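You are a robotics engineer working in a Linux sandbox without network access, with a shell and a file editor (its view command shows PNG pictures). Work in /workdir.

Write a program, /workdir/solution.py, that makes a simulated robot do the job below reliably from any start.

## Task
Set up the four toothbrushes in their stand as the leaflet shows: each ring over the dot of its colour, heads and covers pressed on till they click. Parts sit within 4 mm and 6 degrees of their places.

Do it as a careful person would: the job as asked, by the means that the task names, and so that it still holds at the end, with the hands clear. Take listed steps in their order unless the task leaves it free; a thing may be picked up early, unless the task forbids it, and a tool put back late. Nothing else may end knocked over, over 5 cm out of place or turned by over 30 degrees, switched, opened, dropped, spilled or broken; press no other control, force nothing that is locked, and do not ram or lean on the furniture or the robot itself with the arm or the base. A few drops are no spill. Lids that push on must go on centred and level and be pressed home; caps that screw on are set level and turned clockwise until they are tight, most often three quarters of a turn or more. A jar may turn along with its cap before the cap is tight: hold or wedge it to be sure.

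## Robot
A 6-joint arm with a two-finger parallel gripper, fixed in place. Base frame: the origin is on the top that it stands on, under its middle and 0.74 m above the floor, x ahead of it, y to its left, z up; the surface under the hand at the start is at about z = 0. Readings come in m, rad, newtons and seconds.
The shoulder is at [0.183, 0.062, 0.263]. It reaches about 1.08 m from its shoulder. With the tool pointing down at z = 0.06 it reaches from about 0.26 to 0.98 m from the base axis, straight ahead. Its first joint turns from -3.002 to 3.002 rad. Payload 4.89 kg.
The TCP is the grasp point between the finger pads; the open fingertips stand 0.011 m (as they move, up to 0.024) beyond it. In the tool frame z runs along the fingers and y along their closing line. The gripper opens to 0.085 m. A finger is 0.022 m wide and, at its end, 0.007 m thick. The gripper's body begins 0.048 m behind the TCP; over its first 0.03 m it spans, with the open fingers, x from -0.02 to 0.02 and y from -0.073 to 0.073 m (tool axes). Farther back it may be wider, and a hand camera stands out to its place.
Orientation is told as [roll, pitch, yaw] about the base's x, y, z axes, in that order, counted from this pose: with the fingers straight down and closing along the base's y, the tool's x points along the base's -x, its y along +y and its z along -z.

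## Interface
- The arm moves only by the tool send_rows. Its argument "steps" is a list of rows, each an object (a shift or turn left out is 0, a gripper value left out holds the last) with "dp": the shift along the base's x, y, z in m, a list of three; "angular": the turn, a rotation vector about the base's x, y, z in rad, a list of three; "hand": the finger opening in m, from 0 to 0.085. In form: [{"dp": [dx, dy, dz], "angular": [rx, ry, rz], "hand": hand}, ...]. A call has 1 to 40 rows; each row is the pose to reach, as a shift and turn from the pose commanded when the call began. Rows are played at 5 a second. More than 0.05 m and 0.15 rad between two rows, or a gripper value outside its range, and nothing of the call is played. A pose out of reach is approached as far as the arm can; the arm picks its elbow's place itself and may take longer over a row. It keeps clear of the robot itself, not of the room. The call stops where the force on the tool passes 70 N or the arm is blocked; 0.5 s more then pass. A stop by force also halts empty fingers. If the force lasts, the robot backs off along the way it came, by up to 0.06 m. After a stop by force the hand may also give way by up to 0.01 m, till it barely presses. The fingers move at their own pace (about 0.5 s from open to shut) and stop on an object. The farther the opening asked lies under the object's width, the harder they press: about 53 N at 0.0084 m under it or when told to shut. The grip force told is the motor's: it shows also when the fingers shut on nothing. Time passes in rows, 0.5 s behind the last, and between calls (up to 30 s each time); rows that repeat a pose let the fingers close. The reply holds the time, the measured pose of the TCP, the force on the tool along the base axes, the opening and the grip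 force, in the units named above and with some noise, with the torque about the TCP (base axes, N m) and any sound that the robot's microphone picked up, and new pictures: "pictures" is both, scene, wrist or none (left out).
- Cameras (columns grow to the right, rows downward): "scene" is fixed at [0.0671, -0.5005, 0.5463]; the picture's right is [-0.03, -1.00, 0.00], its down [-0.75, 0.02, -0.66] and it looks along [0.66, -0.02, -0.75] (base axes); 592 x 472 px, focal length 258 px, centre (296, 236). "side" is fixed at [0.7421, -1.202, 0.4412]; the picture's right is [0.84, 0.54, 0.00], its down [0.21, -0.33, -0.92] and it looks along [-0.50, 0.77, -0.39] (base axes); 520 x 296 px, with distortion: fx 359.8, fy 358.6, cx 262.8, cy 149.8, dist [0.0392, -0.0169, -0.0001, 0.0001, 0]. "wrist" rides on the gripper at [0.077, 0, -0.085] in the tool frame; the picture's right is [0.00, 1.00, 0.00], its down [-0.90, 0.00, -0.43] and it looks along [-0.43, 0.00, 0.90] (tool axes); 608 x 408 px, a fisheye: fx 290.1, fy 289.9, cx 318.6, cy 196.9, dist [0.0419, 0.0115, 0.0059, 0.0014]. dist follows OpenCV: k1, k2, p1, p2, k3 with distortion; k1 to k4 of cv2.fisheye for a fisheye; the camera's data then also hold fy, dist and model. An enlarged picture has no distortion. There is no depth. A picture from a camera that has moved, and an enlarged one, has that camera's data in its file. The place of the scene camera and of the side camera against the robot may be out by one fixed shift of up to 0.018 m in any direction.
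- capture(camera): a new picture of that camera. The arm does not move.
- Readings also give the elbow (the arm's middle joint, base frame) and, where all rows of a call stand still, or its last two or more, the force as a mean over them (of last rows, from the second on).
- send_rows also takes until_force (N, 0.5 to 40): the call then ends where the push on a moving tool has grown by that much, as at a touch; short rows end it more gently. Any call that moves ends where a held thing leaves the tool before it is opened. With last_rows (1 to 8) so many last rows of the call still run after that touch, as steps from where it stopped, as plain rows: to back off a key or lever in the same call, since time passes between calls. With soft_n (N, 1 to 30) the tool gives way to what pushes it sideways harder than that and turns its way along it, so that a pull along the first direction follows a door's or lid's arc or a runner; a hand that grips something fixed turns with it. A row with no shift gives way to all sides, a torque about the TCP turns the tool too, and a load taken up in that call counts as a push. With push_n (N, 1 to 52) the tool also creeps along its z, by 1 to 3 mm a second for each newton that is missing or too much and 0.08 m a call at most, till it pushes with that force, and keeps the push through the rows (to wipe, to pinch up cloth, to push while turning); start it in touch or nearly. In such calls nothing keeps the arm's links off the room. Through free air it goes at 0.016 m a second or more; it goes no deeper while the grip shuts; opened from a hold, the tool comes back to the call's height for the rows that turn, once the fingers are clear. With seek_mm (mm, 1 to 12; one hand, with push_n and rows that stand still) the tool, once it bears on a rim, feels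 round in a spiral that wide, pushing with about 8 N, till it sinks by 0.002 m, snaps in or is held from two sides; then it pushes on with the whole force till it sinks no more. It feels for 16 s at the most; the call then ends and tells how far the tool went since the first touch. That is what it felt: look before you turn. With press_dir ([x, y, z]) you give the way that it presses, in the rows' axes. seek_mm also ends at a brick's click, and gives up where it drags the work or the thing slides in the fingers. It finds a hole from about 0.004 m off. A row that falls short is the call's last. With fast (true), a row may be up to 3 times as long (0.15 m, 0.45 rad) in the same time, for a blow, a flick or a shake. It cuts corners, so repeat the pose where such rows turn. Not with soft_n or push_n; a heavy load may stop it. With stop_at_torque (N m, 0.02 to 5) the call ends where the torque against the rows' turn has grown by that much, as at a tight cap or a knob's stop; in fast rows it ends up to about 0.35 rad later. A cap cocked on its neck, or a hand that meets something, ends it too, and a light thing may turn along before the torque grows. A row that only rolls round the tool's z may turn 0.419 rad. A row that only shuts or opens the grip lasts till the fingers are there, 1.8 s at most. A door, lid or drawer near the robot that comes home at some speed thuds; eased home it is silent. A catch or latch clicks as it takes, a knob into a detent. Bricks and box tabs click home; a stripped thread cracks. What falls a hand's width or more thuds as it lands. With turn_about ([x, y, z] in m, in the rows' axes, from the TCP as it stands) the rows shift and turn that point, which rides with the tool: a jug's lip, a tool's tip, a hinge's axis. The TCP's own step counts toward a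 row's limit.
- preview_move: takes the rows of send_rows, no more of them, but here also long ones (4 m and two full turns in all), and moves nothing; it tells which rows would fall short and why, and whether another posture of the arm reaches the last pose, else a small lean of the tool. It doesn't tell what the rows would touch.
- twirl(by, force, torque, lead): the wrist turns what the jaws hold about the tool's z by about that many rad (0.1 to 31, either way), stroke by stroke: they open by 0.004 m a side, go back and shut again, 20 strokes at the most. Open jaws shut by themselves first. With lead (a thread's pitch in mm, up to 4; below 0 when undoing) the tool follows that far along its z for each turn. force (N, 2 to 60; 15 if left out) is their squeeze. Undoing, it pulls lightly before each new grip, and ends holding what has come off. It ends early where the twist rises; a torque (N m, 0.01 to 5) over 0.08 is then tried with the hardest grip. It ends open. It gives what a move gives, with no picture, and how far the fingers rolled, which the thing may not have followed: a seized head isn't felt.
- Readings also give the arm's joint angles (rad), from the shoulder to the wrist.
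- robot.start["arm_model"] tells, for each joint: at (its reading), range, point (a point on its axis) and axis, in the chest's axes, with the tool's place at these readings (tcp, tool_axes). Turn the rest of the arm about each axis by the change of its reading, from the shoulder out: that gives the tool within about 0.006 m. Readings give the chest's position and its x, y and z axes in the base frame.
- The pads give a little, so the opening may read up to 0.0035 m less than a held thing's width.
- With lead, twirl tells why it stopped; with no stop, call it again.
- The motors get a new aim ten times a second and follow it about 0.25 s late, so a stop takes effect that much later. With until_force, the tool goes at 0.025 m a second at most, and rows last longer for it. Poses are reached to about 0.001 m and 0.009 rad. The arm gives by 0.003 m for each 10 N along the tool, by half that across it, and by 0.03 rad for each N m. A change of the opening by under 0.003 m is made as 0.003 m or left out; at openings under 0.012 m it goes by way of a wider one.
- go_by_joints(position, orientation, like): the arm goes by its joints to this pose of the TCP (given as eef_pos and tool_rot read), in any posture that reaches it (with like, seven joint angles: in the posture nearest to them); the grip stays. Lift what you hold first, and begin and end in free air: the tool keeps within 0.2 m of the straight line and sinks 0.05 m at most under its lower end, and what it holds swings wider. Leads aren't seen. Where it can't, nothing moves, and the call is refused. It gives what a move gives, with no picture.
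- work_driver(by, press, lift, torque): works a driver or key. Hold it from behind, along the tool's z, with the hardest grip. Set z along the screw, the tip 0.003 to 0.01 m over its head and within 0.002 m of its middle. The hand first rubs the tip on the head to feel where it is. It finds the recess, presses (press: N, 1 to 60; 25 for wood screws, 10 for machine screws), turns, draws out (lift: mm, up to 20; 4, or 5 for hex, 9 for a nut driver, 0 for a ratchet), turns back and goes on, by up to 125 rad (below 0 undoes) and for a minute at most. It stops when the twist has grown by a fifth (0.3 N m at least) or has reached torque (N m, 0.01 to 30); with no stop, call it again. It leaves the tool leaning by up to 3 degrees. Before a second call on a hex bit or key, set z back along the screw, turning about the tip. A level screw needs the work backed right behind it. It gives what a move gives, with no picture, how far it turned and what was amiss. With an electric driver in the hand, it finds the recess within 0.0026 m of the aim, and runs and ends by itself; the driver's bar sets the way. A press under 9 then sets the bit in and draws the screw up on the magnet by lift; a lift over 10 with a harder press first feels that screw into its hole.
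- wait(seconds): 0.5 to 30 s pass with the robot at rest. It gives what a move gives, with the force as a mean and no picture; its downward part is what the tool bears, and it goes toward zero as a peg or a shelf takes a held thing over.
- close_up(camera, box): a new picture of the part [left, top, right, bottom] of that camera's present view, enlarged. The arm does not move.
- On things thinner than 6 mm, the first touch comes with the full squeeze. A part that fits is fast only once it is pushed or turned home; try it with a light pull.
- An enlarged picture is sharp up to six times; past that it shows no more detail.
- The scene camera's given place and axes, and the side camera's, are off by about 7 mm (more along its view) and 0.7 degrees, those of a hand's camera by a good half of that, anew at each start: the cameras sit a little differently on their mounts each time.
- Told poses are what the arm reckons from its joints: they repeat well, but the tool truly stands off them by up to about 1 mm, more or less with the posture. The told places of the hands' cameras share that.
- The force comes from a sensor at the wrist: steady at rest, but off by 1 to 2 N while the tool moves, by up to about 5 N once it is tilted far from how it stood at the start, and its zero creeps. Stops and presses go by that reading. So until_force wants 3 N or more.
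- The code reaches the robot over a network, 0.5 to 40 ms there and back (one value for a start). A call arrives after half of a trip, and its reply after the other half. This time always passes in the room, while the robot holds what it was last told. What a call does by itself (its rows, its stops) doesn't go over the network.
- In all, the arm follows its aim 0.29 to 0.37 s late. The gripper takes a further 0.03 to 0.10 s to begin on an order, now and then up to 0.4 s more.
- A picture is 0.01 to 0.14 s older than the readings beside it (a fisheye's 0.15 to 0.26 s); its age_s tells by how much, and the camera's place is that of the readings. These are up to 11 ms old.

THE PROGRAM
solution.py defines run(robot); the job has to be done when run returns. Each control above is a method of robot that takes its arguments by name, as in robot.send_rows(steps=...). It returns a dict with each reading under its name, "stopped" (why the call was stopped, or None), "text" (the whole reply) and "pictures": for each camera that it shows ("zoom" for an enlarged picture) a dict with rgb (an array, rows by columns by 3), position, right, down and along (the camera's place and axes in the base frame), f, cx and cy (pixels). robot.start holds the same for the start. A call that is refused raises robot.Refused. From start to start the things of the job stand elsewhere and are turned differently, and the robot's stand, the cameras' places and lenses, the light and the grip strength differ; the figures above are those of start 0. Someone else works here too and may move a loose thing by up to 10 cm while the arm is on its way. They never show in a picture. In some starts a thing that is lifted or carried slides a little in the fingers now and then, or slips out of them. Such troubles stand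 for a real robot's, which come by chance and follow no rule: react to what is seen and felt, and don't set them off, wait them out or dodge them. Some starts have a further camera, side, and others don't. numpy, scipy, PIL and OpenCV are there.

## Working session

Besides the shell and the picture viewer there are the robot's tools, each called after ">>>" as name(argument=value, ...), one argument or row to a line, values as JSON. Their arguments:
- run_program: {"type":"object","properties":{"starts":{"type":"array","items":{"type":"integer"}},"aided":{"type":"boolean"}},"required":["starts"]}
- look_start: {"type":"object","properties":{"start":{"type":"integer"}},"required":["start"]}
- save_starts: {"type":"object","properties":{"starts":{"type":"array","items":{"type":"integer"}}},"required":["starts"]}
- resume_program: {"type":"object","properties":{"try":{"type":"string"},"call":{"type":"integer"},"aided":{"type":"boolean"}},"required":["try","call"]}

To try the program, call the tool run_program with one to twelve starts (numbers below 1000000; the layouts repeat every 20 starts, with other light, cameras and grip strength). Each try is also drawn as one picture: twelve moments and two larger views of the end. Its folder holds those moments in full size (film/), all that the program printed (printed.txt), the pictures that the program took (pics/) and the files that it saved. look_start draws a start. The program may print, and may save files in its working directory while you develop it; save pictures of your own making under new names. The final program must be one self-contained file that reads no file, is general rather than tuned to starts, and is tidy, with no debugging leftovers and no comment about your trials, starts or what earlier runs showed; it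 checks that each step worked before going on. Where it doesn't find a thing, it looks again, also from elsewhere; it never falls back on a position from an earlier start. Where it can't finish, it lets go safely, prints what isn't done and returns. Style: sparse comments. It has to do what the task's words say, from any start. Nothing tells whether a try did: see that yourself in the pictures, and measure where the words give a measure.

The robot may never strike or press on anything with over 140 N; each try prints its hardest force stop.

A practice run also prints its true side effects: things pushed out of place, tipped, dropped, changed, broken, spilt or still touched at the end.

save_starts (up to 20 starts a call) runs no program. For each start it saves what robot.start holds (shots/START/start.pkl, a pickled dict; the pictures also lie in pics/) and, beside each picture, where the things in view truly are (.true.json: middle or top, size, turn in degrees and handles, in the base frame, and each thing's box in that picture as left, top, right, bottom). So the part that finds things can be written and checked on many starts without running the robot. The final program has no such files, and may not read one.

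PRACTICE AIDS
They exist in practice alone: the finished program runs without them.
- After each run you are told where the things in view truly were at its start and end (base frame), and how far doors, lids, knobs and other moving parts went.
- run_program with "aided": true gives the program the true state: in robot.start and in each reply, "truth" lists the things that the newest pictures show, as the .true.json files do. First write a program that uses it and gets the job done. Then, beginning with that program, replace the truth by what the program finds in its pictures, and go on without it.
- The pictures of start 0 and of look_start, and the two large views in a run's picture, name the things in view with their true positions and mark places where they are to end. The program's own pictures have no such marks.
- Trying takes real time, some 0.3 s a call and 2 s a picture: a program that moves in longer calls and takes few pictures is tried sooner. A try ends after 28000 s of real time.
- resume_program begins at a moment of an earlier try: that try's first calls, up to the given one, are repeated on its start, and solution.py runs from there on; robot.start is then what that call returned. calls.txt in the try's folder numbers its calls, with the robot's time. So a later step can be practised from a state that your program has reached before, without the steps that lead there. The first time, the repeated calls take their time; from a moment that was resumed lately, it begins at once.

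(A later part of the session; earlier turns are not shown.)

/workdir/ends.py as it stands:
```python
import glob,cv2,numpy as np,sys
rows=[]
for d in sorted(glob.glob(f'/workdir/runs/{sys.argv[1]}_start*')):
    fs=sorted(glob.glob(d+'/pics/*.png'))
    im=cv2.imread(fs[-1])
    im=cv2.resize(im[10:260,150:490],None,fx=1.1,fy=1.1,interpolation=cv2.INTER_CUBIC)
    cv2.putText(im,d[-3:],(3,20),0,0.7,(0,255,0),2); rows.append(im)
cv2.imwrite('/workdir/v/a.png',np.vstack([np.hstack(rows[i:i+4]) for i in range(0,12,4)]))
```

>>> run_program(
  starts=[400,401,402,403,404,405,406,407,408,409,410,411],
)

```text
start 400: the program ran to its end; ended at 582 s after 364 calls; force stops 0; side effects: none; picture: runs/063_start400/film.png
truly, at the start (base frame, m): toothbrush stand middle [0.351, -0.481, 0.018], turned -157.0 degrees; toothbrush handle middle [0.247, -0.88, 0.078], turned 90.0 degrees; blue marker ring middle [0.409, -0.815, 0.004], turned 111.0 degrees; toothbrush handle middle [0.247, -0.82, 0.078], turned 90.0 degrees; pink marker ring middle [0.323, -0.88, 0.008], turned 90.0 degrees; toothbrush handle middle [0.247, -0.76, 0.078], turned 90.0 degrees; green marker ring middle [0.323, -0.7, 0.008], turned 90.0 degrees; toothbrush handle middle [0.247, -0.7, 0.078], turned 90.0 degrees; orange marker ring middle [0.348, -0.815, 0.008], turned -17.0 degrees; sonic brush head middle [0.324, -0.3, 0.037], turned 90.0 degrees; travel cover middle [0.247, -0.3, 0.047], turned 90.0 degrees; sonic brush head middle [0.324, -0.24, 0.037], turned 90.0 degrees; travel cover middle [0.247, -0.24, 0.047], turned 90.0 degrees; sonic brush head middle [0.324, -0.18, 0.037], turned 90.0 degrees; travel cover middle [0.247, -0.18, 0.047], turned 90.0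 degrees; sonic brush head middle [0.324, -0.12, 0.037], turned 90.0 degrees
truly, at the end (base frame, m): toothbrush stand middle [0.351, -0.481, 0.018], turned -157.0 degrees; toothbrush handle middle [0.268, -0.515, 0.082], turned -157.0 degrees; blue marker ring middle [0.433, -0.446, 0.13], turned 154.0 degrees; toothbrush handle middle [0.323, -0.493, 0.082], turned -158.0 degrees; pink marker ring middle [0.379, -0.47, 0.13], turned -127.0 degrees; toothbrush handle middle [0.379, -0.47, 0.082], turned -159.0 degrees; green marker ring middle [0.323, -0.492, 0.13], turned -126.0 degrees; toothbrush handle middle [0.433, -0.446, 0.082], turned -159.0 degrees; orange marker ring middle [0.268, -0.516, 0.13], turned 105.0 degrees; sonic brush head middle [0.433, -0.445, 0.168], turned -158.0 degrees; travel cover middle [0.433, -0.446, 0.163], turned 122.0 degrees; sonic brush head middle [0.379, -0.469, 0.168], turned -157.0 degrees; travel cover middle [0.379, -0.47, 0.163], turned 112.0 degrees; sonic brush head middle [0.323, -0.492, 0.168], turned -157.0 degrees; travel cover middle [0.323, -0.493, 0.163], turned 174.0 degrees; sonic brush head middle [0.268, -0.515, 0.168], turned -157.0 degrees

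start 401: the program ran to its end; ended at 546 s after 363 calls; force stops 0; side effects: none; picture: runs/063_start401/film.png
truly, at the start (base frame, m): toothbrush stand middle [0.238, -0.542, 0.018], turned 73.0 degrees; toothbrush handle middle [0.197, -0.93, 0.078], turned 90.0 degrees; blue marker ring middle [0.243, -0.785, 0.008], turned -2.0 degrees; toothbrush handle middle [0.197, -0.87, 0.078], turned 90.0 degrees; pink marker ring middle [0.273, -0.93, 0.008], turned 90.0 degrees; toothbrush handle middle [0.197, -0.81, 0.078], turned 90.0 degrees; green marker ring middle [0.273, -0.75, 0.008], turned 90.0 degrees; toothbrush handle middle [0.197, -0.75, 0.078], turned 90.0 degrees; orange marker ring middle [0.339, -0.781, 0.004], turned -108.0 degrees; sonic brush head middle [0.268, -0.352, 0.037], turned 84.0 degrees; travel cover middle [0.191, -0.343, 0.047], turned 84.0 degrees; sonic brush head middle [0.274, -0.292, 0.037], turned 84.0 degrees; travel cover middle [0.198, -0.284, 0.047], turned 84.0 degrees; sonic brush head middle [0.281, -0.232, 0.037], turned 84.0 degrees; travel cover middle [0.204, -0.224, 0.047], turned 84.0 degrees; sonic brush head middle [0.287, -0.173, 0.037], turned 84.0 degrees
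truly, at the end (base frame, m): toothbrush stand middle [0.238, -0.542, 0.018], turned 73.0 degrees; toothbrush handle middle [0.211, -0.627, 0.082], turned 71.0 degrees; blue marker ring middle [0.211, -0.627, 0.13], turned 29.0 degrees; toothbrush handle middle [0.228, -0.57, 0.082], turned 71.0 degrees; pink marker ring middle [0.228, -0.571, 0.13], turned 113.0 degrees; toothbrush handle middle [0.246, -0.513, 0.082], turned 73.0 degrees; green marker ring middle [0.246, -0.513, 0.13], turned 92.0 degrees; toothbrush handle middle [0.264, -0.455, 0.082], turned 71.0 degrees; orange marker ring middle [0.264, -0.455, 0.13], turned -172.0 degrees; sonic brush head middle [0.265, -0.455, 0.168], turned 72.0 degrees; travel cover middle [0.264, -0.455, 0.163], turned 62.0 degrees; sonic brush head middle [0.247, -0.513, 0.168], turned 72.0 degrees; travel cover middle [0.246, -0.513, 0.163], turned 72.0 degrees; sonic brush head middle [0.229, -0.57, 0.168], turned 73.0 degrees; travel cover middle [0.228, -0.57, 0.163], turned 43.0 degrees; sonic brush head middle [0.211, -0.627, 0.168], turned 72.0 degrees

start 402: the program ran to its end; ended at 614 s after 367 calls; force stops 0; side effects: none; picture: runs/063_start402/film.png
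truly, at the start (base frame, m): toothbrush stand middle [0.328, -0.578, 0.018], turned -4.0 degrees; toothbrush handle middle [0.297, -0.88, 0.078], turned 90.0 degrees; blue marker ring middle [0.393, -0.742, 0.008], turned 119.0 degrees; toothbrush handle middle [0.297, -0.82, 0.078], turned 90.0 degrees; pink marker ring middle [0.373, -0.88, 0.008], turned 90.0 degrees; toothbrush handle middle [0.297, -0.76, 0.078], turned 90.0 degrees; green marker ring middle [0.373, -0.7, 0.008], turned 90.0 degrees; toothbrush handle middle [0.297, -0.7, 0.078], turned 90.0 degrees; orange marker ring middle [0.373, -0.82, 0.008], turned 90.0 degrees; sonic brush head middle [0.374, -0.3, 0.037], turned 90.0 degrees; travel cover middle [0.297, -0.3, 0.047], turned 90.0 degrees; sonic brush head middle [0.374, -0.24, 0.037], turned 90.0 degrees; travel cover middle [0.297, -0.24, 0.047], turned 90.0 degrees; sonic brush head middle [0.374, -0.18, 0.037], turned 90.0 degrees; travel cover middle [0.297, -0.18, 0.047], turned 90.0 degrees; sonic brush head middle [0.374, -0.12, 0.037], turned 90.0 degrees
truly, at the end (base frame, m): toothbrush stand middle [0.328, -0.578, 0.018], turned -4.0 degrees; toothbrush handle middle [0.358, -0.58, 0.082], turned -4.0 degrees; blue marker ring middle [0.238, -0.571, 0.13], turned 105.0 degrees; toothbrush handle middle [0.299, -0.576, 0.082], turned -5.0 degrees; pink marker ring middle [0.298, -0.577, 0.13], turned 66.0 degrees; toothbrush handle middle [0.419, -0.584, 0.082], turned -5.0 degrees; green marker ring middle [0.358, -0.579, 0.13], turned 56.0 degrees; toothbrush handle middle [0.238, -0.572, 0.082], turned -5.0 degrees; orange marker ring middle [0.418, -0.584, 0.13], turned -75.0 degrees; sonic brush head middle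 [0.238, -0.572, 0.168], turned -4.0 degrees; travel cover middle [0.238, -0.572, 0.163], turned -14.0 degrees; sonic brush head middle [0.419, -0.584, 0.168], turned -4.0 degrees; travel cover middle [0.419, -0.584, 0.163], turned -84.0 degrees; sonic brush head middle [0.299, -0.577, 0.168], turned -3.0 degrees; travel cover middle [0.299, -0.576, 0.163], turned -103.0 degrees; sonic brush head middle [0.358, -0.58, 0.168], turned -4.0 degrees

start 403: the program ran to its end; ended at 518 s after 347 calls; force stops 0; side effects: none; picture: runs/063_start403/film.png
truly, at the start (base frame, m): toothbrush stand middle [0.357, -0.539, 0.018], turned 174.0 degrees; toothbrush handle middle [0.31, -0.85, 0.078], turned 97.0 degrees; blue marker ring middle [0.498, -0.742, 0.004], turned 157.0 degrees; toothbrush handle middle [0.302, -0.79, 0.078], turned 97.0 degrees; pink marker ring middle [0.385, -0.84, 0.008], turned 97.0 degrees; toothbrush handle middle [0.295, -0.731, 0.078], turned 97.0 degrees; green marker ring middle [0.363, -0.662, 0.008], turned 97.0 degrees; toothbrush handle middle [0.288, -0.671, 0.078], turned 97.0 degrees; orange marker ring middle [0.461, -0.805, 0.004], turned 15.0 degrees; sonic brush head middle [0.374, -0.3, 0.037], turned 90.0 degrees; travel cover middle [0.297, -0.3, 0.047], turned 90.0 degrees; sonic brush head middle [0.374, -0.24, 0.037], turned 90.0 degrees; travel cover middle [0.297, -0.24, 0.047], turned 90.0 degrees; sonic brush head middle [0.374, -0.18, 0.037], turned 90.0 degrees; travel cover middle [0.297, -0.18, 0.047], turned 90.0 degrees; sonic brush head middle [0.374, -0.12, 0.037], turned 90.0 degrees
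truly, at the end (base frame, m): toothbrush stand middle [0.357, -0.539, 0.018], turned 174.0 degrees; toothbrush handle middle [0.388, -0.543, 0.082], turned 175.0 degrees; blue marker ring middle [0.447, -0.549, 0.13], turned -102.0 degrees; toothbrush handle middle [0.327, -0.536, 0.082], turned 174.0 degrees; pink marker ring middle [0.388, -0.543, 0.13], turned 162.0 degrees; toothbrush handle middle [0.447, -0.55, 0.082], turned 173.0 degrees; green marker ring middle [0.327, -0.536, 0.13], turned 151.0 degrees; toothbrush handle middle [0.268, -0.53, 0.082], turned 173.0 degrees; orange marker ring middle [0.268, -0.53, 0.13], turned 99.0 degrees; sonic brush head middle [0.268, -0.529, 0.168], turned 174.0 degrees; travel cover middle [0.268, -0.53, 0.163], turned 163.0 degrees; sonic brush head middle [0.447, -0.549, 0.168], turned 174.0 degrees; travel cover middle [0.447, -0.55, 0.163], turned 93.0 degrees; sonic brush head middle [0.327, -0.535, 0.168], turned 174.0 degrees; travel cover middle [0.327, -0.536, 0.163], turned 173.0 degrees; sonic brush head middle [0.388, -0.543, 0.168], turned 174.0 degrees

start 404: the program ran to its end; ended at 575 s after 361 calls; force stops 0; side effects: none; picture: runs/063_start404/film.png
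truly, at the start (base frame, m): toothbrush stand middle [0.396, -0.557, 0.018], turned 133.0 degrees; toothbrush handle middle [0.297, -0.93, 0.078], turned 90.0 degrees; blue marker ring middle [0.387, -0.869, 0.008], turned 63.0 degrees; toothbrush handle middle [0.297, -0.87, 0.078], turned 90.0 degrees; pink marker ring middle [0.373, -0.93, 0.008], turned 90.0 degrees; toothbrush handle middle [0.297, -0.81, 0.078], turned 90.0 degrees; green marker ring middle [0.373, -0.75, 0.008], turned 90.0 degrees; toothbrush handle middle [0.297, -0.75, 0.078], turned 90.0 degrees; orange marker ring middle [0.432, -0.857, 0.004], turned 3.0 degrees; sonic brush head middle [0.374, -0.35, 0.037], turned 90.0 degrees; travel cover middle [0.297, -0.35, 0.047], turned 90.0 degrees; sonic brush head middle [0.374, -0.29, 0.037], turned 90.0 degrees; travel cover middle [0.297, -0.29, 0.047], turned 90.0 degrees; sonic brush head middle [0.374, -0.23, 0.037], turned 90.0 degrees; travel cover middle [0.297, -0.23, 0.047], turned 90.0 degrees; sonic brush head middle [0.374, -0.17, 0.037], turned 90.0 degrees
truly, at the end (base frame, m): toothbrush stand middle [0.396, -0.557, 0.018], turned 133.0 degrees; toothbrush handle middle [0.457, -0.622, 0.082], turned 132.0 degrees; blue marker ring middle [0.457, -0.622, 0.13], turned 27.0 degrees; toothbrush handle middle [0.416, -0.579, 0.082], turned 133.0 degrees; pink marker ring middle [0.416, -0.579, 0.13], turned 133.0 degrees; toothbrush handle middle [0.375, -0.534, 0.082], turned 132.0 degrees; green marker ring middle [0.375, -0.535, 0.13], turned 94.0 degrees; toothbrush handle middle [0.335, -0.491, 0.082], turned 132.0 degrees; orange marker ring middle [0.335, -0.491, 0.13], turned 128.0 degrees; sonic brush head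 middle [0.336, -0.49, 0.168], turned 132.0 degrees; travel cover middle [0.335, -0.491, 0.163], turned 121.0 degrees; sonic brush head middle [0.375, -0.534, 0.168], turned 133.0 degrees; travel cover middle [0.375, -0.534, 0.163], turned 133.0 degrees; sonic brush head middle [0.417, -0.579, 0.168], turned 133.0 degrees; travel cover middle [0.416, -0.579, 0.163], turned 133.0 degrees; sonic brush head middle [0.458, -0.621, 0.168], turned 133.0 degrees

start 405: the program ran to its end; ended at 606 s after 379 calls; force stops 0; side effects: none; picture: runs/063_start405/film.png
truly, at the start (base frame, m): toothbrush stand middle [0.42, -0.538, 0.018], turned 67.0 degrees; toothbrush handle middle [0.293, -0.918, 0.078], turned 90.0 degrees; blue marker ring middle [0.448, -0.861, 0.004], turned -123.0 degrees; toothbrush handle middle [0.294, -0.858, 0.078], turned 90.0 degrees; pink marker ring middle [0.369, -0.918, 0.008], turned 90.0 degrees; toothbrush handle middle [0.294, -0.798, 0.078], turned 90.0 degrees; green marker ring middle [0.37, -0.738, 0.008], turned 90.0 degrees; toothbrush handle middle [0.294, -0.738, 0.078], turned 90.0 degrees; orange marker ring middle [0.448, -0.756, 0.004], turned -2.0 degrees; sonic brush head middle [0.374, -0.35, 0.037], turned 90.0 degrees; travel cover middle [0.297, -0.35, 0.047], turned 90.0 degrees; sonic brush head middle [0.374, -0.29, 0.037], turned 90.0 degrees; travel cover middle [0.297, -0.29, 0.047], turned 90.0 degrees; sonic brush head middle [0.374, -0.23, 0.037], turned 90.0 degrees; travel cover middle [0.297, -0.23, 0.047], turned 90.0 degrees; sonic brush head middle [0.374, -0.17, 0.037], turned 90.0 degrees
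truly, at the end (base frame, m): toothbrush stand middle [0.42, -0.538, 0.018], turned 67.0 degrees; toothbrush handle middle [0.385, -0.62, 0.082], turned 66.0 degrees; blue marker ring middle [0.385, -0.621, 0.13], turned -166.0 degrees; toothbrush handle middle [0.408, -0.566, 0.082], turned 67.0 degrees; pink marker ring middle [0.408, -0.566, 0.13], turned 7.0 degrees; toothbrush handle middle [0.432, -0.511, 0.082], turned 66.0 degrees; green marker ring middle [0.432, -0.511, 0.13], turned 136.0 degrees; toothbrush handle middle [0.456, -0.456, 0.082], turned 67.0 degrees; orange marker ring middle [0.456, -0.455, 0.13], turned -4.0 degrees; sonic brush head middle [0.457, -0.456, 0.168], turned 67.0 degrees; travel cover middle [0.456, -0.456, 0.163], turned 56.0 degrees; sonic brush head middle [0.433, -0.511, 0.168], turned 67.0 degrees; travel cover middle [0.433, -0.511, 0.163], turned 62.0 degrees; sonic brush head middle [0.409, -0.567, 0.168], turned 66.0 degrees; travel cover middle [0.408, -0.566, 0.163], turned 66.0 degrees; sonic brush head middle [0.386, -0.621, 0.168], turned 67.0 degrees

start 406: the program ran to its end; ended at 631 s after 400 calls; force stops 0; side effects: none; picture: runs/063_start406/film.png
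truly, at the start (base frame, m): toothbrush stand middle [0.322, -0.565, 0.018], turned 133.0 degrees; toothbrush handle middle [0.297, -0.93, 0.078], turned 90.0 degrees; blue marker ring middle [0.355, -0.801, 0.008], turned 137.0 degrees; toothbrush handle middle [0.297, -0.87, 0.078], turned 90.0 degrees; pink marker ring middle [0.373, -0.93, 0.008], turned 90.0 degrees; toothbrush handle middle [0.297, -0.81, 0.078], turned 90.0 degrees; green marker ring middle [0.373, -0.75, 0.008], turned 90.0 degrees; toothbrush handle middle [0.297, -0.75, 0.078], turned 90.0 degrees; orange marker ring middle [0.451, -0.833, 0.004], turned -3.0 degrees; sonic brush head middle [0.374, -0.35, 0.037], turned 90.0 degrees; travel cover middle [0.297, -0.35, 0.047], turned 90.0 degrees; sonic brush head middle [0.374, -0.29, 0.037], turned 90.0 degrees; travel cover middle [0.297, -0.29, 0.047], turned 90.0 degrees; sonic brush head middle [0.374, -0.23, 0.037], turned 90.0 degrees; travel cover middle [0.297, -0.23, 0.047], turned 90.0 degrees; sonic brush head middle [0.374, -0.17, 0.037], turned 90.0 degrees
truly, at the end (base frame, m): toothbrush stand middle [0.322, -0.565, 0.018], turned 133.0 degrees; toothbrush handle middle [0.384, -0.632, 0.082], turned 131.0 degrees; blue marker ring middle [0.385, -0.632, 0.13], turned 112.0 degrees; toothbrush handle middle [0.343, -0.588, 0.082], turned 131.0 degrees; pink marker ring middle [0.344, -0.588, 0.13], turned -118.0 degrees; toothbrush handle middle [0.302, -0.544, 0.082], turned 132.0 degrees; green marker ring middle [0.302, -0.544, 0.13], turned 133.0 degrees; toothbrush handle middle [0.261, -0.5, 0.082], turned 132.0 degrees; orange marker ring middle [0.262, -0.5, 0.13], turned 126.0 degrees; sonic brush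 head middle [0.262, -0.5, 0.168], turned 133.0 degrees; travel cover middle [0.261, -0.5, 0.163], turned 122.0 degrees; sonic brush head middle [0.302, -0.544, 0.168], turned 133.0 degrees; travel cover middle [0.302, -0.544, 0.163], turned 38.0 degrees; sonic brush head middle [0.344, -0.587, 0.168], turned 133.0 degrees; travel cover middle [0.343, -0.588, 0.163], turned 132.0 degrees; sonic brush head middle [0.385, -0.631, 0.168], turned 133.0 degrees

start 407: the program ran to its end; ended at 617 s after 390 calls; force stops 0; side effects: none; picture: runs/063_start407/film.png
truly, at the start (base frame, m): toothbrush stand middle [0.356, -0.527, 0.018], turned 50.0 degrees; toothbrush handle middle [0.297, -0.93, 0.078], turned 90.0 degrees; blue marker ring middle [0.354, -0.869, 0.008], turned -48.0 degrees; toothbrush handle middle [0.297, -0.87, 0.078], turned 90.0 degrees; pink marker ring middle [0.373, -0.93, 0.008], turned 90.0 degrees; toothbrush handle middle [0.297, -0.81, 0.078], turned 90.0 degrees; green marker ring middle [0.373, -0.75, 0.008], turned 90.0 degrees; toothbrush handle middle [0.297, -0.75, 0.078], turned 90.0 degrees; orange marker ring middle [0.445, -0.79, 0.004], turned -145.0 degrees; sonic brush head middle [0.374, -0.35, 0.037], turned 90.0 degrees; travel cover middle [0.297, -0.35, 0.047], turned 90.0 degrees; sonic brush head middle [0.374, -0.29, 0.037], turned 90.0 degrees; travel cover middle [0.297, -0.29, 0.047], turned 90.0 degrees; sonic brush head middle [0.374, -0.23, 0.037], turned 90.0 degrees; travel cover middle [0.297, -0.23, 0.047], turned 90.0 degrees; sonic brush head middle [0.374, -0.17, 0.037], turned 90.0 degrees
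truly, at the end (base frame, m): toothbrush stand middle [0.356, -0.527, 0.018], turned 50.0 degrees; toothbrush handle middle [0.297, -0.596, 0.082], turned 48.0 degrees; blue marker ring middle [0.297, -0.596, 0.13], turned -19.0 degrees; toothbrush handle middle [0.337, -0.551, 0.082], turned 50.0 degrees; pink marker ring middle [0.337, -0.551, 0.13], turned 70.0 degrees; toothbrush handle middle [0.375, -0.504, 0.082], turned 48.0 degrees; green marker ring middle [0.375, -0.505, 0.13], turned 57.0 degrees; toothbrush handle middle [0.414, -0.459, 0.082], turned 49.0 degrees; orange marker ring middle [0.414, -0.459, 0.13], turned -127.0 degrees; sonic brush head middle [0.414, -0.459, 0.168], turned 50.0 degrees; travel cover middle [0.414, -0.459, 0.163], turned 39.0 degrees; sonic brush head middle [0.375, -0.505, 0.168], turned 50.0 degrees; travel cover middle [0.375, -0.504, 0.163], turned 49.0 degrees; sonic brush head middle [0.337, -0.551, 0.168], turned 49.0 degrees; travel cover middle [0.337, -0.551, 0.163], turned 49.0 degrees; sonic brush head middle [0.298, -0.596, 0.168], turned 49.0 degrees

start 408: the program ran to its end; ended at 516 s after 337 calls; force stops 0; side effects: none; picture: runs/063_start408/film.png
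truly, at the start (base frame, m): toothbrush stand middle [0.394, -0.481, 0.018], turned 126.0 degrees; toothbrush handle middle [0.297, -0.88, 0.078], turned 90.0 degrees; blue marker ring middle [0.373, -0.76, 0.008], turned 90.0 degrees; toothbrush handle middle [0.297, -0.82, 0.078], turned 90.0 degrees; pink marker ring middle [0.373, -0.88, 0.008], turned 90.0 degrees; toothbrush handle middle [0.297, -0.76, 0.078], turned 90.0 degrees; green marker ring middle [0.373, -0.7, 0.008], turned 90.0 degrees; toothbrush handle middle [0.297, -0.7, 0.078], turned 90.0 degrees; orange marker ring middle [0.457, -0.798, 0.004], turned 159.0 degrees; sonic brush head middle [0.374, -0.3, 0.037], turned 90.0 degrees; travel cover middle [0.297, -0.3, 0.047], turned 90.0 degrees; sonic brush head middle [0.374, -0.24, 0.037], turned 90.0 degrees; travel cover middle [0.297, -0.24, 0.047], turned 90.0 degrees; sonic brush head middle [0.374, -0.18, 0.037], turned 90.0 degrees; travel cover middle [0.297, -0.18, 0.047], turned 90.0 degrees; sonic brush head middle [0.374, -0.12, 0.037], turned 90.0 degrees
truly, at the end (base frame, m): toothbrush stand middle [0.394, -0.481, 0.018], turned 126.0 degrees; toothbrush handle middle [0.447, -0.555, 0.082], turned 124.0 degrees; blue marker ring middle [0.447, -0.555, 0.13], turned 135.0 degrees; toothbrush handle middle [0.411, -0.506, 0.082], turned 126.0 degrees; pink marker ring middle [0.41, -0.506, 0.13], turned -179.0 degrees; toothbrush handle middle [0.376, -0.458, 0.082], turned 127.0 degrees; green marker ring middle [0.376, -0.457, 0.13], turned 114.0 degrees; toothbrush handle middle [0.341, -0.409, 0.082], turned 125.0 degrees; orange marker ring middle [0.341, -0.41, 0.13], turned -116.0 degrees; sonic brush head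 middle [0.342, -0.409, 0.168], turned 126.0 degrees; travel cover middle [0.341, -0.409, 0.163], turned 115.0 degrees; sonic brush head middle [0.377, -0.457, 0.168], turned 126.0 degrees; travel cover middle [0.376, -0.458, 0.163], turned 126.0 degrees; sonic brush head middle [0.411, -0.506, 0.168], turned 126.0 degrees; travel cover middle [0.411, -0.506, 0.163], turned 125.0 degrees; sonic brush head middle [0.447, -0.555, 0.168], turned 125.0 degrees

start 409: the program ran to its end; ended at 620 s after 356 calls; force stops 0; side effects: none; picture: runs/063_start409/film.png
truly, at the start (base frame, m): toothbrush stand middle [0.398, -0.478, 0.018], turned -123.0 degrees; toothbrush handle middle [0.297, -0.88, 0.078], turned 90.0 degrees; blue marker ring middle [0.451, -0.74, 0.004], turned -39.0 degrees; toothbrush handle middle [0.297, -0.82, 0.078], turned 90.0 degrees; pink marker ring middle [0.373, -0.88, 0.008], turned 90.0 degrees; toothbrush handle middle [0.297, -0.76, 0.078], turned 90.0 degrees; green marker ring middle [0.373, -0.7, 0.008], turned 90.0 degrees; toothbrush handle middle [0.297, -0.7, 0.078], turned 90.0 degrees; orange marker ring middle [0.456, -0.785, 0.004], turned -166.0 degrees; sonic brush head middle [0.374, -0.3, 0.037], turned 90.0 degrees; travel cover middle [0.297, -0.3, 0.047], turned 90.0 degrees; sonic brush head middle [0.374, -0.24, 0.037], turned 90.0 degrees; travel cover middle [0.297, -0.24, 0.047], turned 90.0 degrees; sonic brush head middle [0.374, -0.18, 0.037], turned 90.0 degrees; travel cover middle [0.297, -0.18, 0.047], turned 90.0 degrees; sonic brush head middle [0.374, -0.12, 0.037], turned 90.0 degrees
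truly, at the end (base frame, m): toothbrush stand middle [0.398, -0.478, 0.018], turned -123.0 degrees; toothbrush handle middle [0.349, -0.554, 0.082], turned -124.0 degrees; blue marker ring middle [0.447, -0.404, 0.13], turned 90.0 degrees; toothbrush handle middle [0.382, -0.503, 0.082], turned -122.0 degrees; pink marker ring middle [0.415, -0.454, 0.13], turned -102.0 degrees; toothbrush handle middle [0.415, -0.453, 0.082], turned -122.0 degrees; green marker ring middle [0.383, -0.503, 0.13], turned -112.0 degrees; toothbrush handle middle [0.448, -0.404, 0.082], turned -121.0 degrees; orange marker ring middle [0.349, -0.554, 0.13], turned -99.0 degrees; sonic brush head middle [0.447, -0.403, 0.168], turned -123.0 degrees; travel cover middle [0.448, -0.404, 0.163], turned -134.0 degrees; sonic brush head middle [0.414, -0.453, 0.168], turned -123.0 degrees; travel cover middle [0.415, -0.453, 0.163], turned -124.0 degrees; sonic brush head middle [0.382, -0.503, 0.168], turned -123.0 degrees; travel cover middle [0.382, -0.503, 0.163], turned 146.0 degrees; sonic brush head middle [0.348, -0.553, 0.168], turned -123.0 degrees

start 410: the program ran to its end; ended at 516 s after 358 calls; force stops 0; side effects: none; picture: runs/063_start410/film.png
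truly, at the start (base frame, m): toothbrush stand middle [0.324, -0.51, 0.018], turned 97.0 degrees; toothbrush handle middle [0.297, -0.88, 0.078], turned 90.0 degrees; blue marker ring middle [0.396, -0.755, 0.008], turned 163.0 degrees; toothbrush handle middle [0.297, -0.82, 0.078], turned 90.0 degrees; pink marker ring middle [0.373, -0.88, 0.008], turned 90.0 degrees; toothbrush handle middle [0.297, -0.76, 0.078], turned 90.0 degrees; green marker ring middle [0.373, -0.7, 0.008], turned 90.0 degrees; toothbrush handle middle [0.297, -0.7, 0.078], turned 90.0 degrees; orange marker ring middle [0.373, -0.82, 0.008], turned 90.0 degrees; sonic brush head middle [0.374, -0.3, 0.037], turned 90.0 degrees; travel cover middle [0.297, -0.3, 0.047], turned 90.0 degrees; sonic brush head middle [0.374, -0.24, 0.037], turned 90.0 degrees; travel cover middle [0.297, -0.24, 0.047], turned 90.0 degrees; sonic brush head middle [0.374, -0.18, 0.037], turned 90.0 degrees; travel cover middle [0.297, -0.18, 0.047], turned 90.0 degrees; sonic brush head middle [0.374, -0.12, 0.037], turned 90.0 degrees
truly, at the end (base frame, m): toothbrush stand middle [0.324, -0.51, 0.018], turned 97.0 degrees; toothbrush handle middle [0.335, -0.599, 0.082], turned 97.0 degrees; blue marker ring middle [0.335, -0.599, 0.13], turned 120.0 degrees; toothbrush handle middle [0.328, -0.54, 0.082], turned 98.0 degrees; pink marker ring middle [0.328, -0.54, 0.13], turned 86.0 degrees; toothbrush handle middle [0.32, -0.481, 0.082], turned 97.0 degrees; green marker ring middle [0.32, -0.481, 0.13], turned 96.0 degrees; toothbrush handle middle [0.313, -0.421, 0.082], turned 98.0 degrees; orange marker ring middle [0.312, -0.421, 0.13], turned 129.0 degrees; sonic brush head middle [0.313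, -0.421, 0.168], turned 97.0 degrees; travel cover middle [0.313, -0.421, 0.163], turned 87.0 degrees; sonic brush head middle [0.321, -0.48, 0.168], turned 97.0 degrees; travel cover middle [0.32, -0.481, 0.163], turned 97.0 degrees; sonic brush head middle [0.328, -0.54, 0.168], turned 97.0 degrees; travel cover middle [0.328, -0.54, 0.163], turned 97.0 degrees; sonic brush head middle [0.336, -0.599, 0.168], turned 98.0 degrees

start 411: the program ran to its end; ended at 621 s after 374 calls; force stops 0; side effects: none; picture: runs/063_start411/film.png
truly, at the start (base frame, m): toothbrush stand middle [0.329, -0.568, 0.018], turned 7.0 degrees; toothbrush handle middle [0.281, -0.87, 0.078], turned 83.0 degrees; blue marker ring middle [0.394, -0.78, 0.008], turned -85.0 degrees; toothbrush handle middle [0.289, -0.811, 0.078], turned 83.0 degrees; pink marker ring middle [0.357, -0.88, 0.008], turned 83.0 degrees; toothbrush handle middle [0.297, -0.751, 0.078], turned 83.0 degrees; green marker ring middle [0.38, -0.702, 0.008], turned 83.0 degrees; toothbrush handle middle [0.305, -0.692, 0.078], turned 83.0 degrees; orange marker ring middle [0.387, -0.818, 0.008], turned -2.0 degrees; sonic brush head middle [0.374, -0.3, 0.037], turned 90.0 degrees; travel cover middle [0.297, -0.3, 0.047], turned 90.0 degrees; sonic brush head middle [0.374, -0.24, 0.037], turned 90.0 degrees; travel cover middle [0.297, -0.24, 0.047], turned 90.0 degrees; sonic brush head middle [0.374, -0.18, 0.037], turned 90.0 degrees; travel cover middle [0.297, -0.18, 0.047], turned 90.0 degrees; sonic brush head middle [0.374, -0.12, 0.037], turned 90.0 degrees
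truly, at the end (base frame, m): toothbrush stand middle [0.329, -0.568, 0.018], turned 7.0 degrees; toothbrush handle middle [0.3, -0.571, 0.082], turned 5.0 degrees; blue marker ring middle [0.24, -0.578, 0.13], turned -169.0 degrees; toothbrush handle middle [0.358, -0.563, 0.082], turned 7.0 degrees; pink marker ring middle [0.301, -0.572, 0.13], turned 8.0 degrees; toothbrush handle middle [0.24, -0.578, 0.082], turned 6.0 degrees; green marker ring middle [0.359, -0.564, 0.13], turned 51.0 degrees; toothbrush handle middle [0.419, -0.558, 0.082], turned 7.0 degrees; orange marker ring middle [0.419, -0.558, 0.13], turned -76.0 degrees; sonic brush head middle [0.419, -0.559, 0.168], turned 6.0 degrees; travel cover middle [0.419, -0.558, 0.163], turned -4.0 degrees; sonic brush head middle [0.24, -0.579, 0.168], turned 6.0 degrees; travel cover middle [0.24, -0.578, 0.163], turned -73.0 degrees; sonic brush head middle [0.358, -0.564, 0.168], turned 7.0 degrees; travel cover middle [0.358, -0.563, 0.163], turned 37.0 degrees; sonic brush head middle [0.3, -0.572, 0.168], turned 6.0 degrees
```

```bash
cd /workdir; python3 ends.py 063; wc -c runs/063_start*/printed.txt; grep -c capture runs/063_start*/calls.txt; ls runs/063_start400 runs/063_start400/film
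```

```text
0 runs/063_start400/printed.txt
0 runs/063_start401/printed.txt
0 runs/063_start402/printed.txt
0 runs/063_start403/printed.txt
0 runs/063_start404/printed.txt
0 runs/063_start405/printed.txt
0 runs/063_start406/printed.txt
0 runs/063_start407/printed.txt
0 runs/063_start408/printed.txt
0 runs/063_start409/printed.txt
0 runs/063_start410/printed.txt
0 runs/063_start411/printed.txt
0 total
runs/063_start400/calls.txt:4
runs/063_start401/calls.txt:4
runs/063_start402/calls.txt:4
runs/063_start403/calls.txt:4
runs/063_start404/calls.txt:4
runs/063_start405/calls.txt:4
runs/063_start406/calls.txt:7
runs/063_start407/calls.txt:7
runs/063_start408/calls.txt:4
runs/063_start409/calls.txt:4
runs/063_start410/calls.txt:4
runs/063_start411/calls.txt:4
runs/063_start400:
calls.txt
film
film.png
pics
printed.txt
solution.py

runs/063_start400/film:
00_0s.png
01_33s.png
02_59s.png
03_90s.png
04_119s.png
05_149s.png
06_189s.png
07_237s.png
08_295s.png
09_388s.png
10_483s.png
11_582s.png
```

View /workdir/v/a.png

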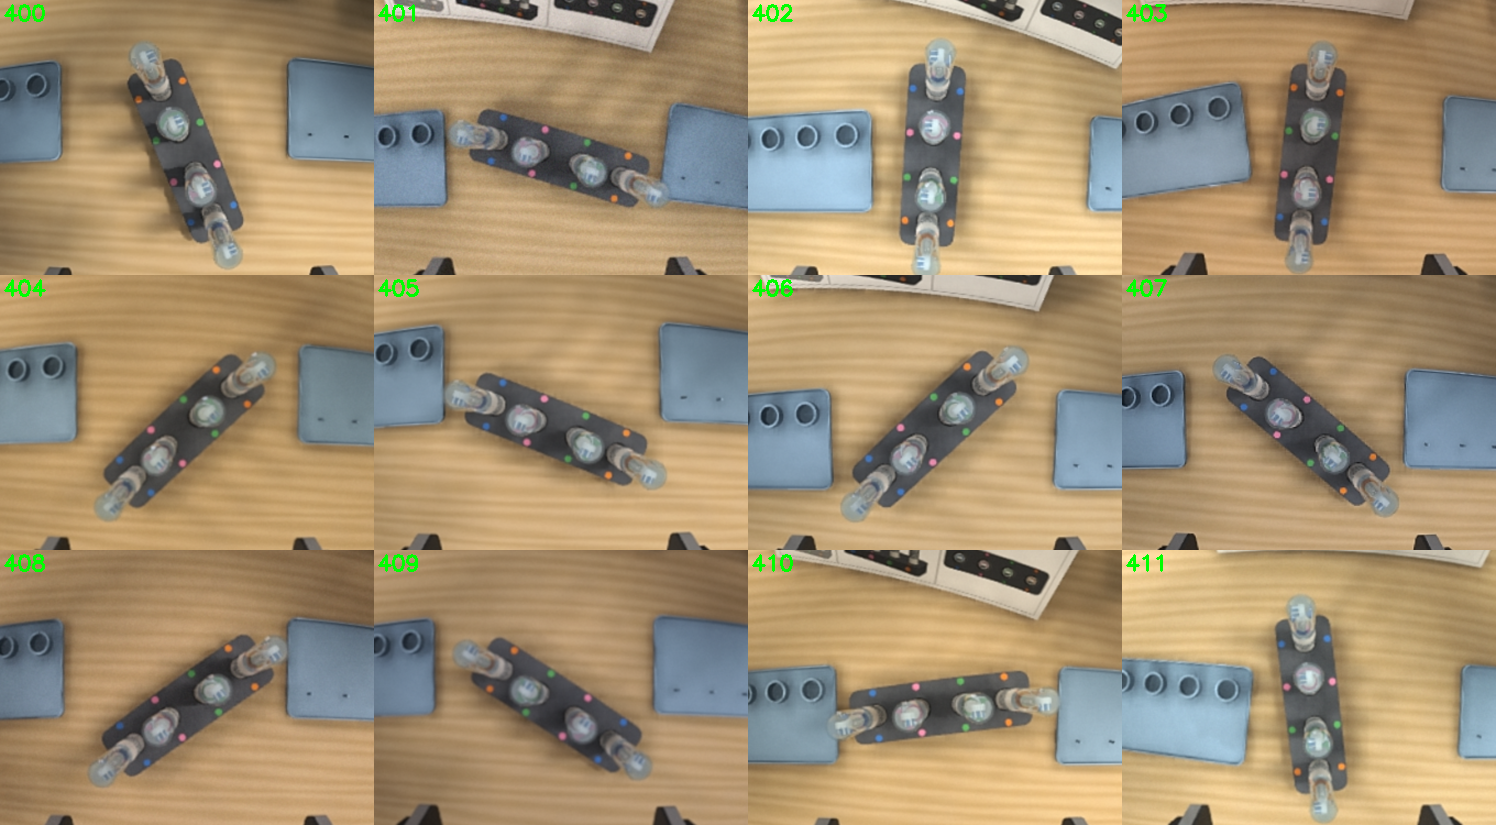

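```bash
cd /workdir && cat pv.py; for s in 406 407; do echo == $s; n=$(grep -n capture runs/063_start$s/calls.txt | sed -n 4p | cut -d: -f1); sed -n "$((n-16)),$((n+1))p" runs/063_start$s/calls.txt | tr '\n' ';' | cut -c1-900; echo; ls runs/063_start$s/pics | tr '\n' ' ' | cut -c1-1500; echo; done
```

```text
import sys,glob,cv2,numpy as np
rows=[]
for a in sys.argv[1:]:
    run,ids=a.split(':'); ims=[]
    for i in ids.split(','):
        f=glob.glob(f'/workdir/runs/{run}/pics/{int(i):03d}_*.png')[0]; im=cv2.resize(cv2.imread(f),(300,300),interpolation=cv2.INTER_AREA)
        cv2.putText(im,f'{run[-3:]} {i}',(3,18),0,0.6,(0,255,0),2); ims.append(im)
    rows.append(np.hstack(ims))
w=max(r.shape[1] for r in rows)
cv2.imwrite('/workdir/v/a.png',np.vstack([np.pad(r,((0,0),(0,w-r.shape[1]),(0,0))) for r in rows]))
== 406
34 74.6 s send_rows;35 77.4 s send_rows;36 77.4 s close_up;37 79.0 s send_rows;38 80.6 s send_rows;39 80.6 s close_up;40 85.6 s send_rows;41 85.6 s close_up;42 86.7 s send_rows;43 90.5 s send_rows;44 92.6 s send_rows;45 94.0 s send_rows;46 95.5 s send_rows;47 96.5 s send_rows;48 102.4 s send_rows;49 105.3 s send_rows;50 105.3 s capture;51 108.6 s send_rows;

000_scene.json 000_scene.png 000_side.json 000_side.png 000_wrist.json 000_wrist.png 003_wrist.json 003_wrist.png 005_zoom.json 005_zoom.png 008_zoom.json 008_zoom.png 010_zoom.json 010_zoom.png 013_zoom.json 013_zoom.png 015_zoom.json 015_zoom.png 019_wrist.json 019_wrist.png 020_zoom.json 020_zoom.png 023_wrist.json 023_wrist.png 024_zoom.json 024_zoom.png 026_zoom.json 026_zoom.png 029_zoom.json 029_zoom.png 033_zoom.json 033_zoom.png 041_zoom.json 041_zoom.png 046_zoom.json 046_zoom.png 049_zoom.json 049_zoom.png 052_zoom.json 052_zoom.png 063_wrist.json 063_wrist.png 066_wrist.json 066_wrist.png 068_wrist.json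 068_wrist.png 072_zoom.json 072_zoom.png 076_zoom.json 076_zoom.png 080_zoom.json 080_zoom.png 082_zoom.json 082_zoom.png 085_zoom.json 085_zoom.png 087_zoom.json 087_zoom.png 094_zoom.json 094_zoom.png 097_zoom.json 097_zoom.png 101_zoom.json 101_zoom.png 106_zoom.json 106_zoom.png 108_zoom.json 108_zoom.png 115_zoom.json 115_zoom.png 120_zoom.json 120_zoom.png 123_zoom.json 123_zoom.png 125_zoom.json 125_zoom.png 133_zoom.json 133_zoom.png 135_zoom.json 135_zoom.png 137_zoom.json 137_zoom.png 141_zoom.json 141_zoom.png 145_zoom.json 145_zoom.png 147_zoom.json 147_zoom.png 155_zoom.json 155_zoom.png 163_zoom.json 163_zoom.png 164_zoom.json 164_zoom.png 167_zoom.json 167_zoom.png 175_zoom.json 175_zoom.png 182_zoom.json 182_zoom.png 183_zoom.json 183_zoom.png 185_zoom.json 185_zoom.png 193_zoom.json 193_zoom.png 199_zoom.json 199_zoom.png 201_zoom.json 201_zoom.png

== 407
87 169.1 s send_rows;88 170.2 s send_rows;89 171.2 s send_rows;90 173.9 s send_rows;91 173.9 s close_up;92 175.5 s send_rows;93 177.2 s send_rows;94 177.2 s close_up;95 180.2 s send_rows;96 180.3 s close_up;97 184.2 s send_rows;98 184.2 s close_up;99 190.4 s send_rows;100 190.4 s close_up;101 193.6 s send_rows;102 199.2 s send_rows;103 199.3 s capture;104 202.6 s send_rows;

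000_scene.json 000_scene.png 000_side.json 000_side.png 000_wrist.json 000_wrist.png 002_wrist.json 002_wrist.png 005_zoom.json 005_zoom.png 007_zoom.json 007_zoom.png 010_zoom.json 010_zoom.png 013_zoom.json 013_zoom.png 015_zoom.json 015_zoom.png 019_wrist.json 019_wrist.png 020_zoom.json 020_zoom.png 023_wrist.json 023_wrist.png 024_zoom.json 024_zoom.png 026_zoom.json 026_zoom.png 029_zoom.json 029_zoom.png 033_zoom.json 033_zoom.png 041_zoom.json 041_zoom.png 049_zoom.json 049_zoom.png 053_zoom.json 053_zoom.png 055_zoom.json 055_zoom.png 063_zoom.json 063_zoom.png 071_zoom.json 071_zoom.png 075_zoom.json 075_zoom.png 077_zoom.json 077_zoom.png 085_zoom.json 085_zoom.png 089_zoom.json 089_zoom.png 094_zoom.json 094_zoom.png 097_zoom.json 097_zoom.png 099_zoom.json 099_zoom.png 107_zoom.json 107_zoom.png 112_zoom.json 112_zoom.png 116_zoom.json 116_zoom.png 118_zoom.json 118_zoom.png 120_zoom.json 120_zoom.png 123_zoom.json 123_zoom.png 126_wrist.json 126_wrist.png 129_wrist.json 129_wrist.png 131_wrist.json 131_wrist.png 133_zoom.json 133_zoom.png 136_zoom.json 136_zoom.png 140_zoom.json 140_zoom.png 142_zoom.json 142_zoom.png 150_zoom.json 150_zoom.png 159_zoom.json 159_zoom.png 160_zoom.json 160_zoom.png 163_zoom.json 163_zoom.png 170_zoom.json 170_zoom.png 180_zoom.json 180_zoom.png 181_zoom.json 181_zoom.png 183_zoom.json 183_zoom.png 191_zoom.json 191_zoom.png 201_zoom.json 201_zoom.png 202_zoom.json 202_zoom.png 204_zoom.json 204_zoom.png 212_zoom.json 212_zoom.png
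```

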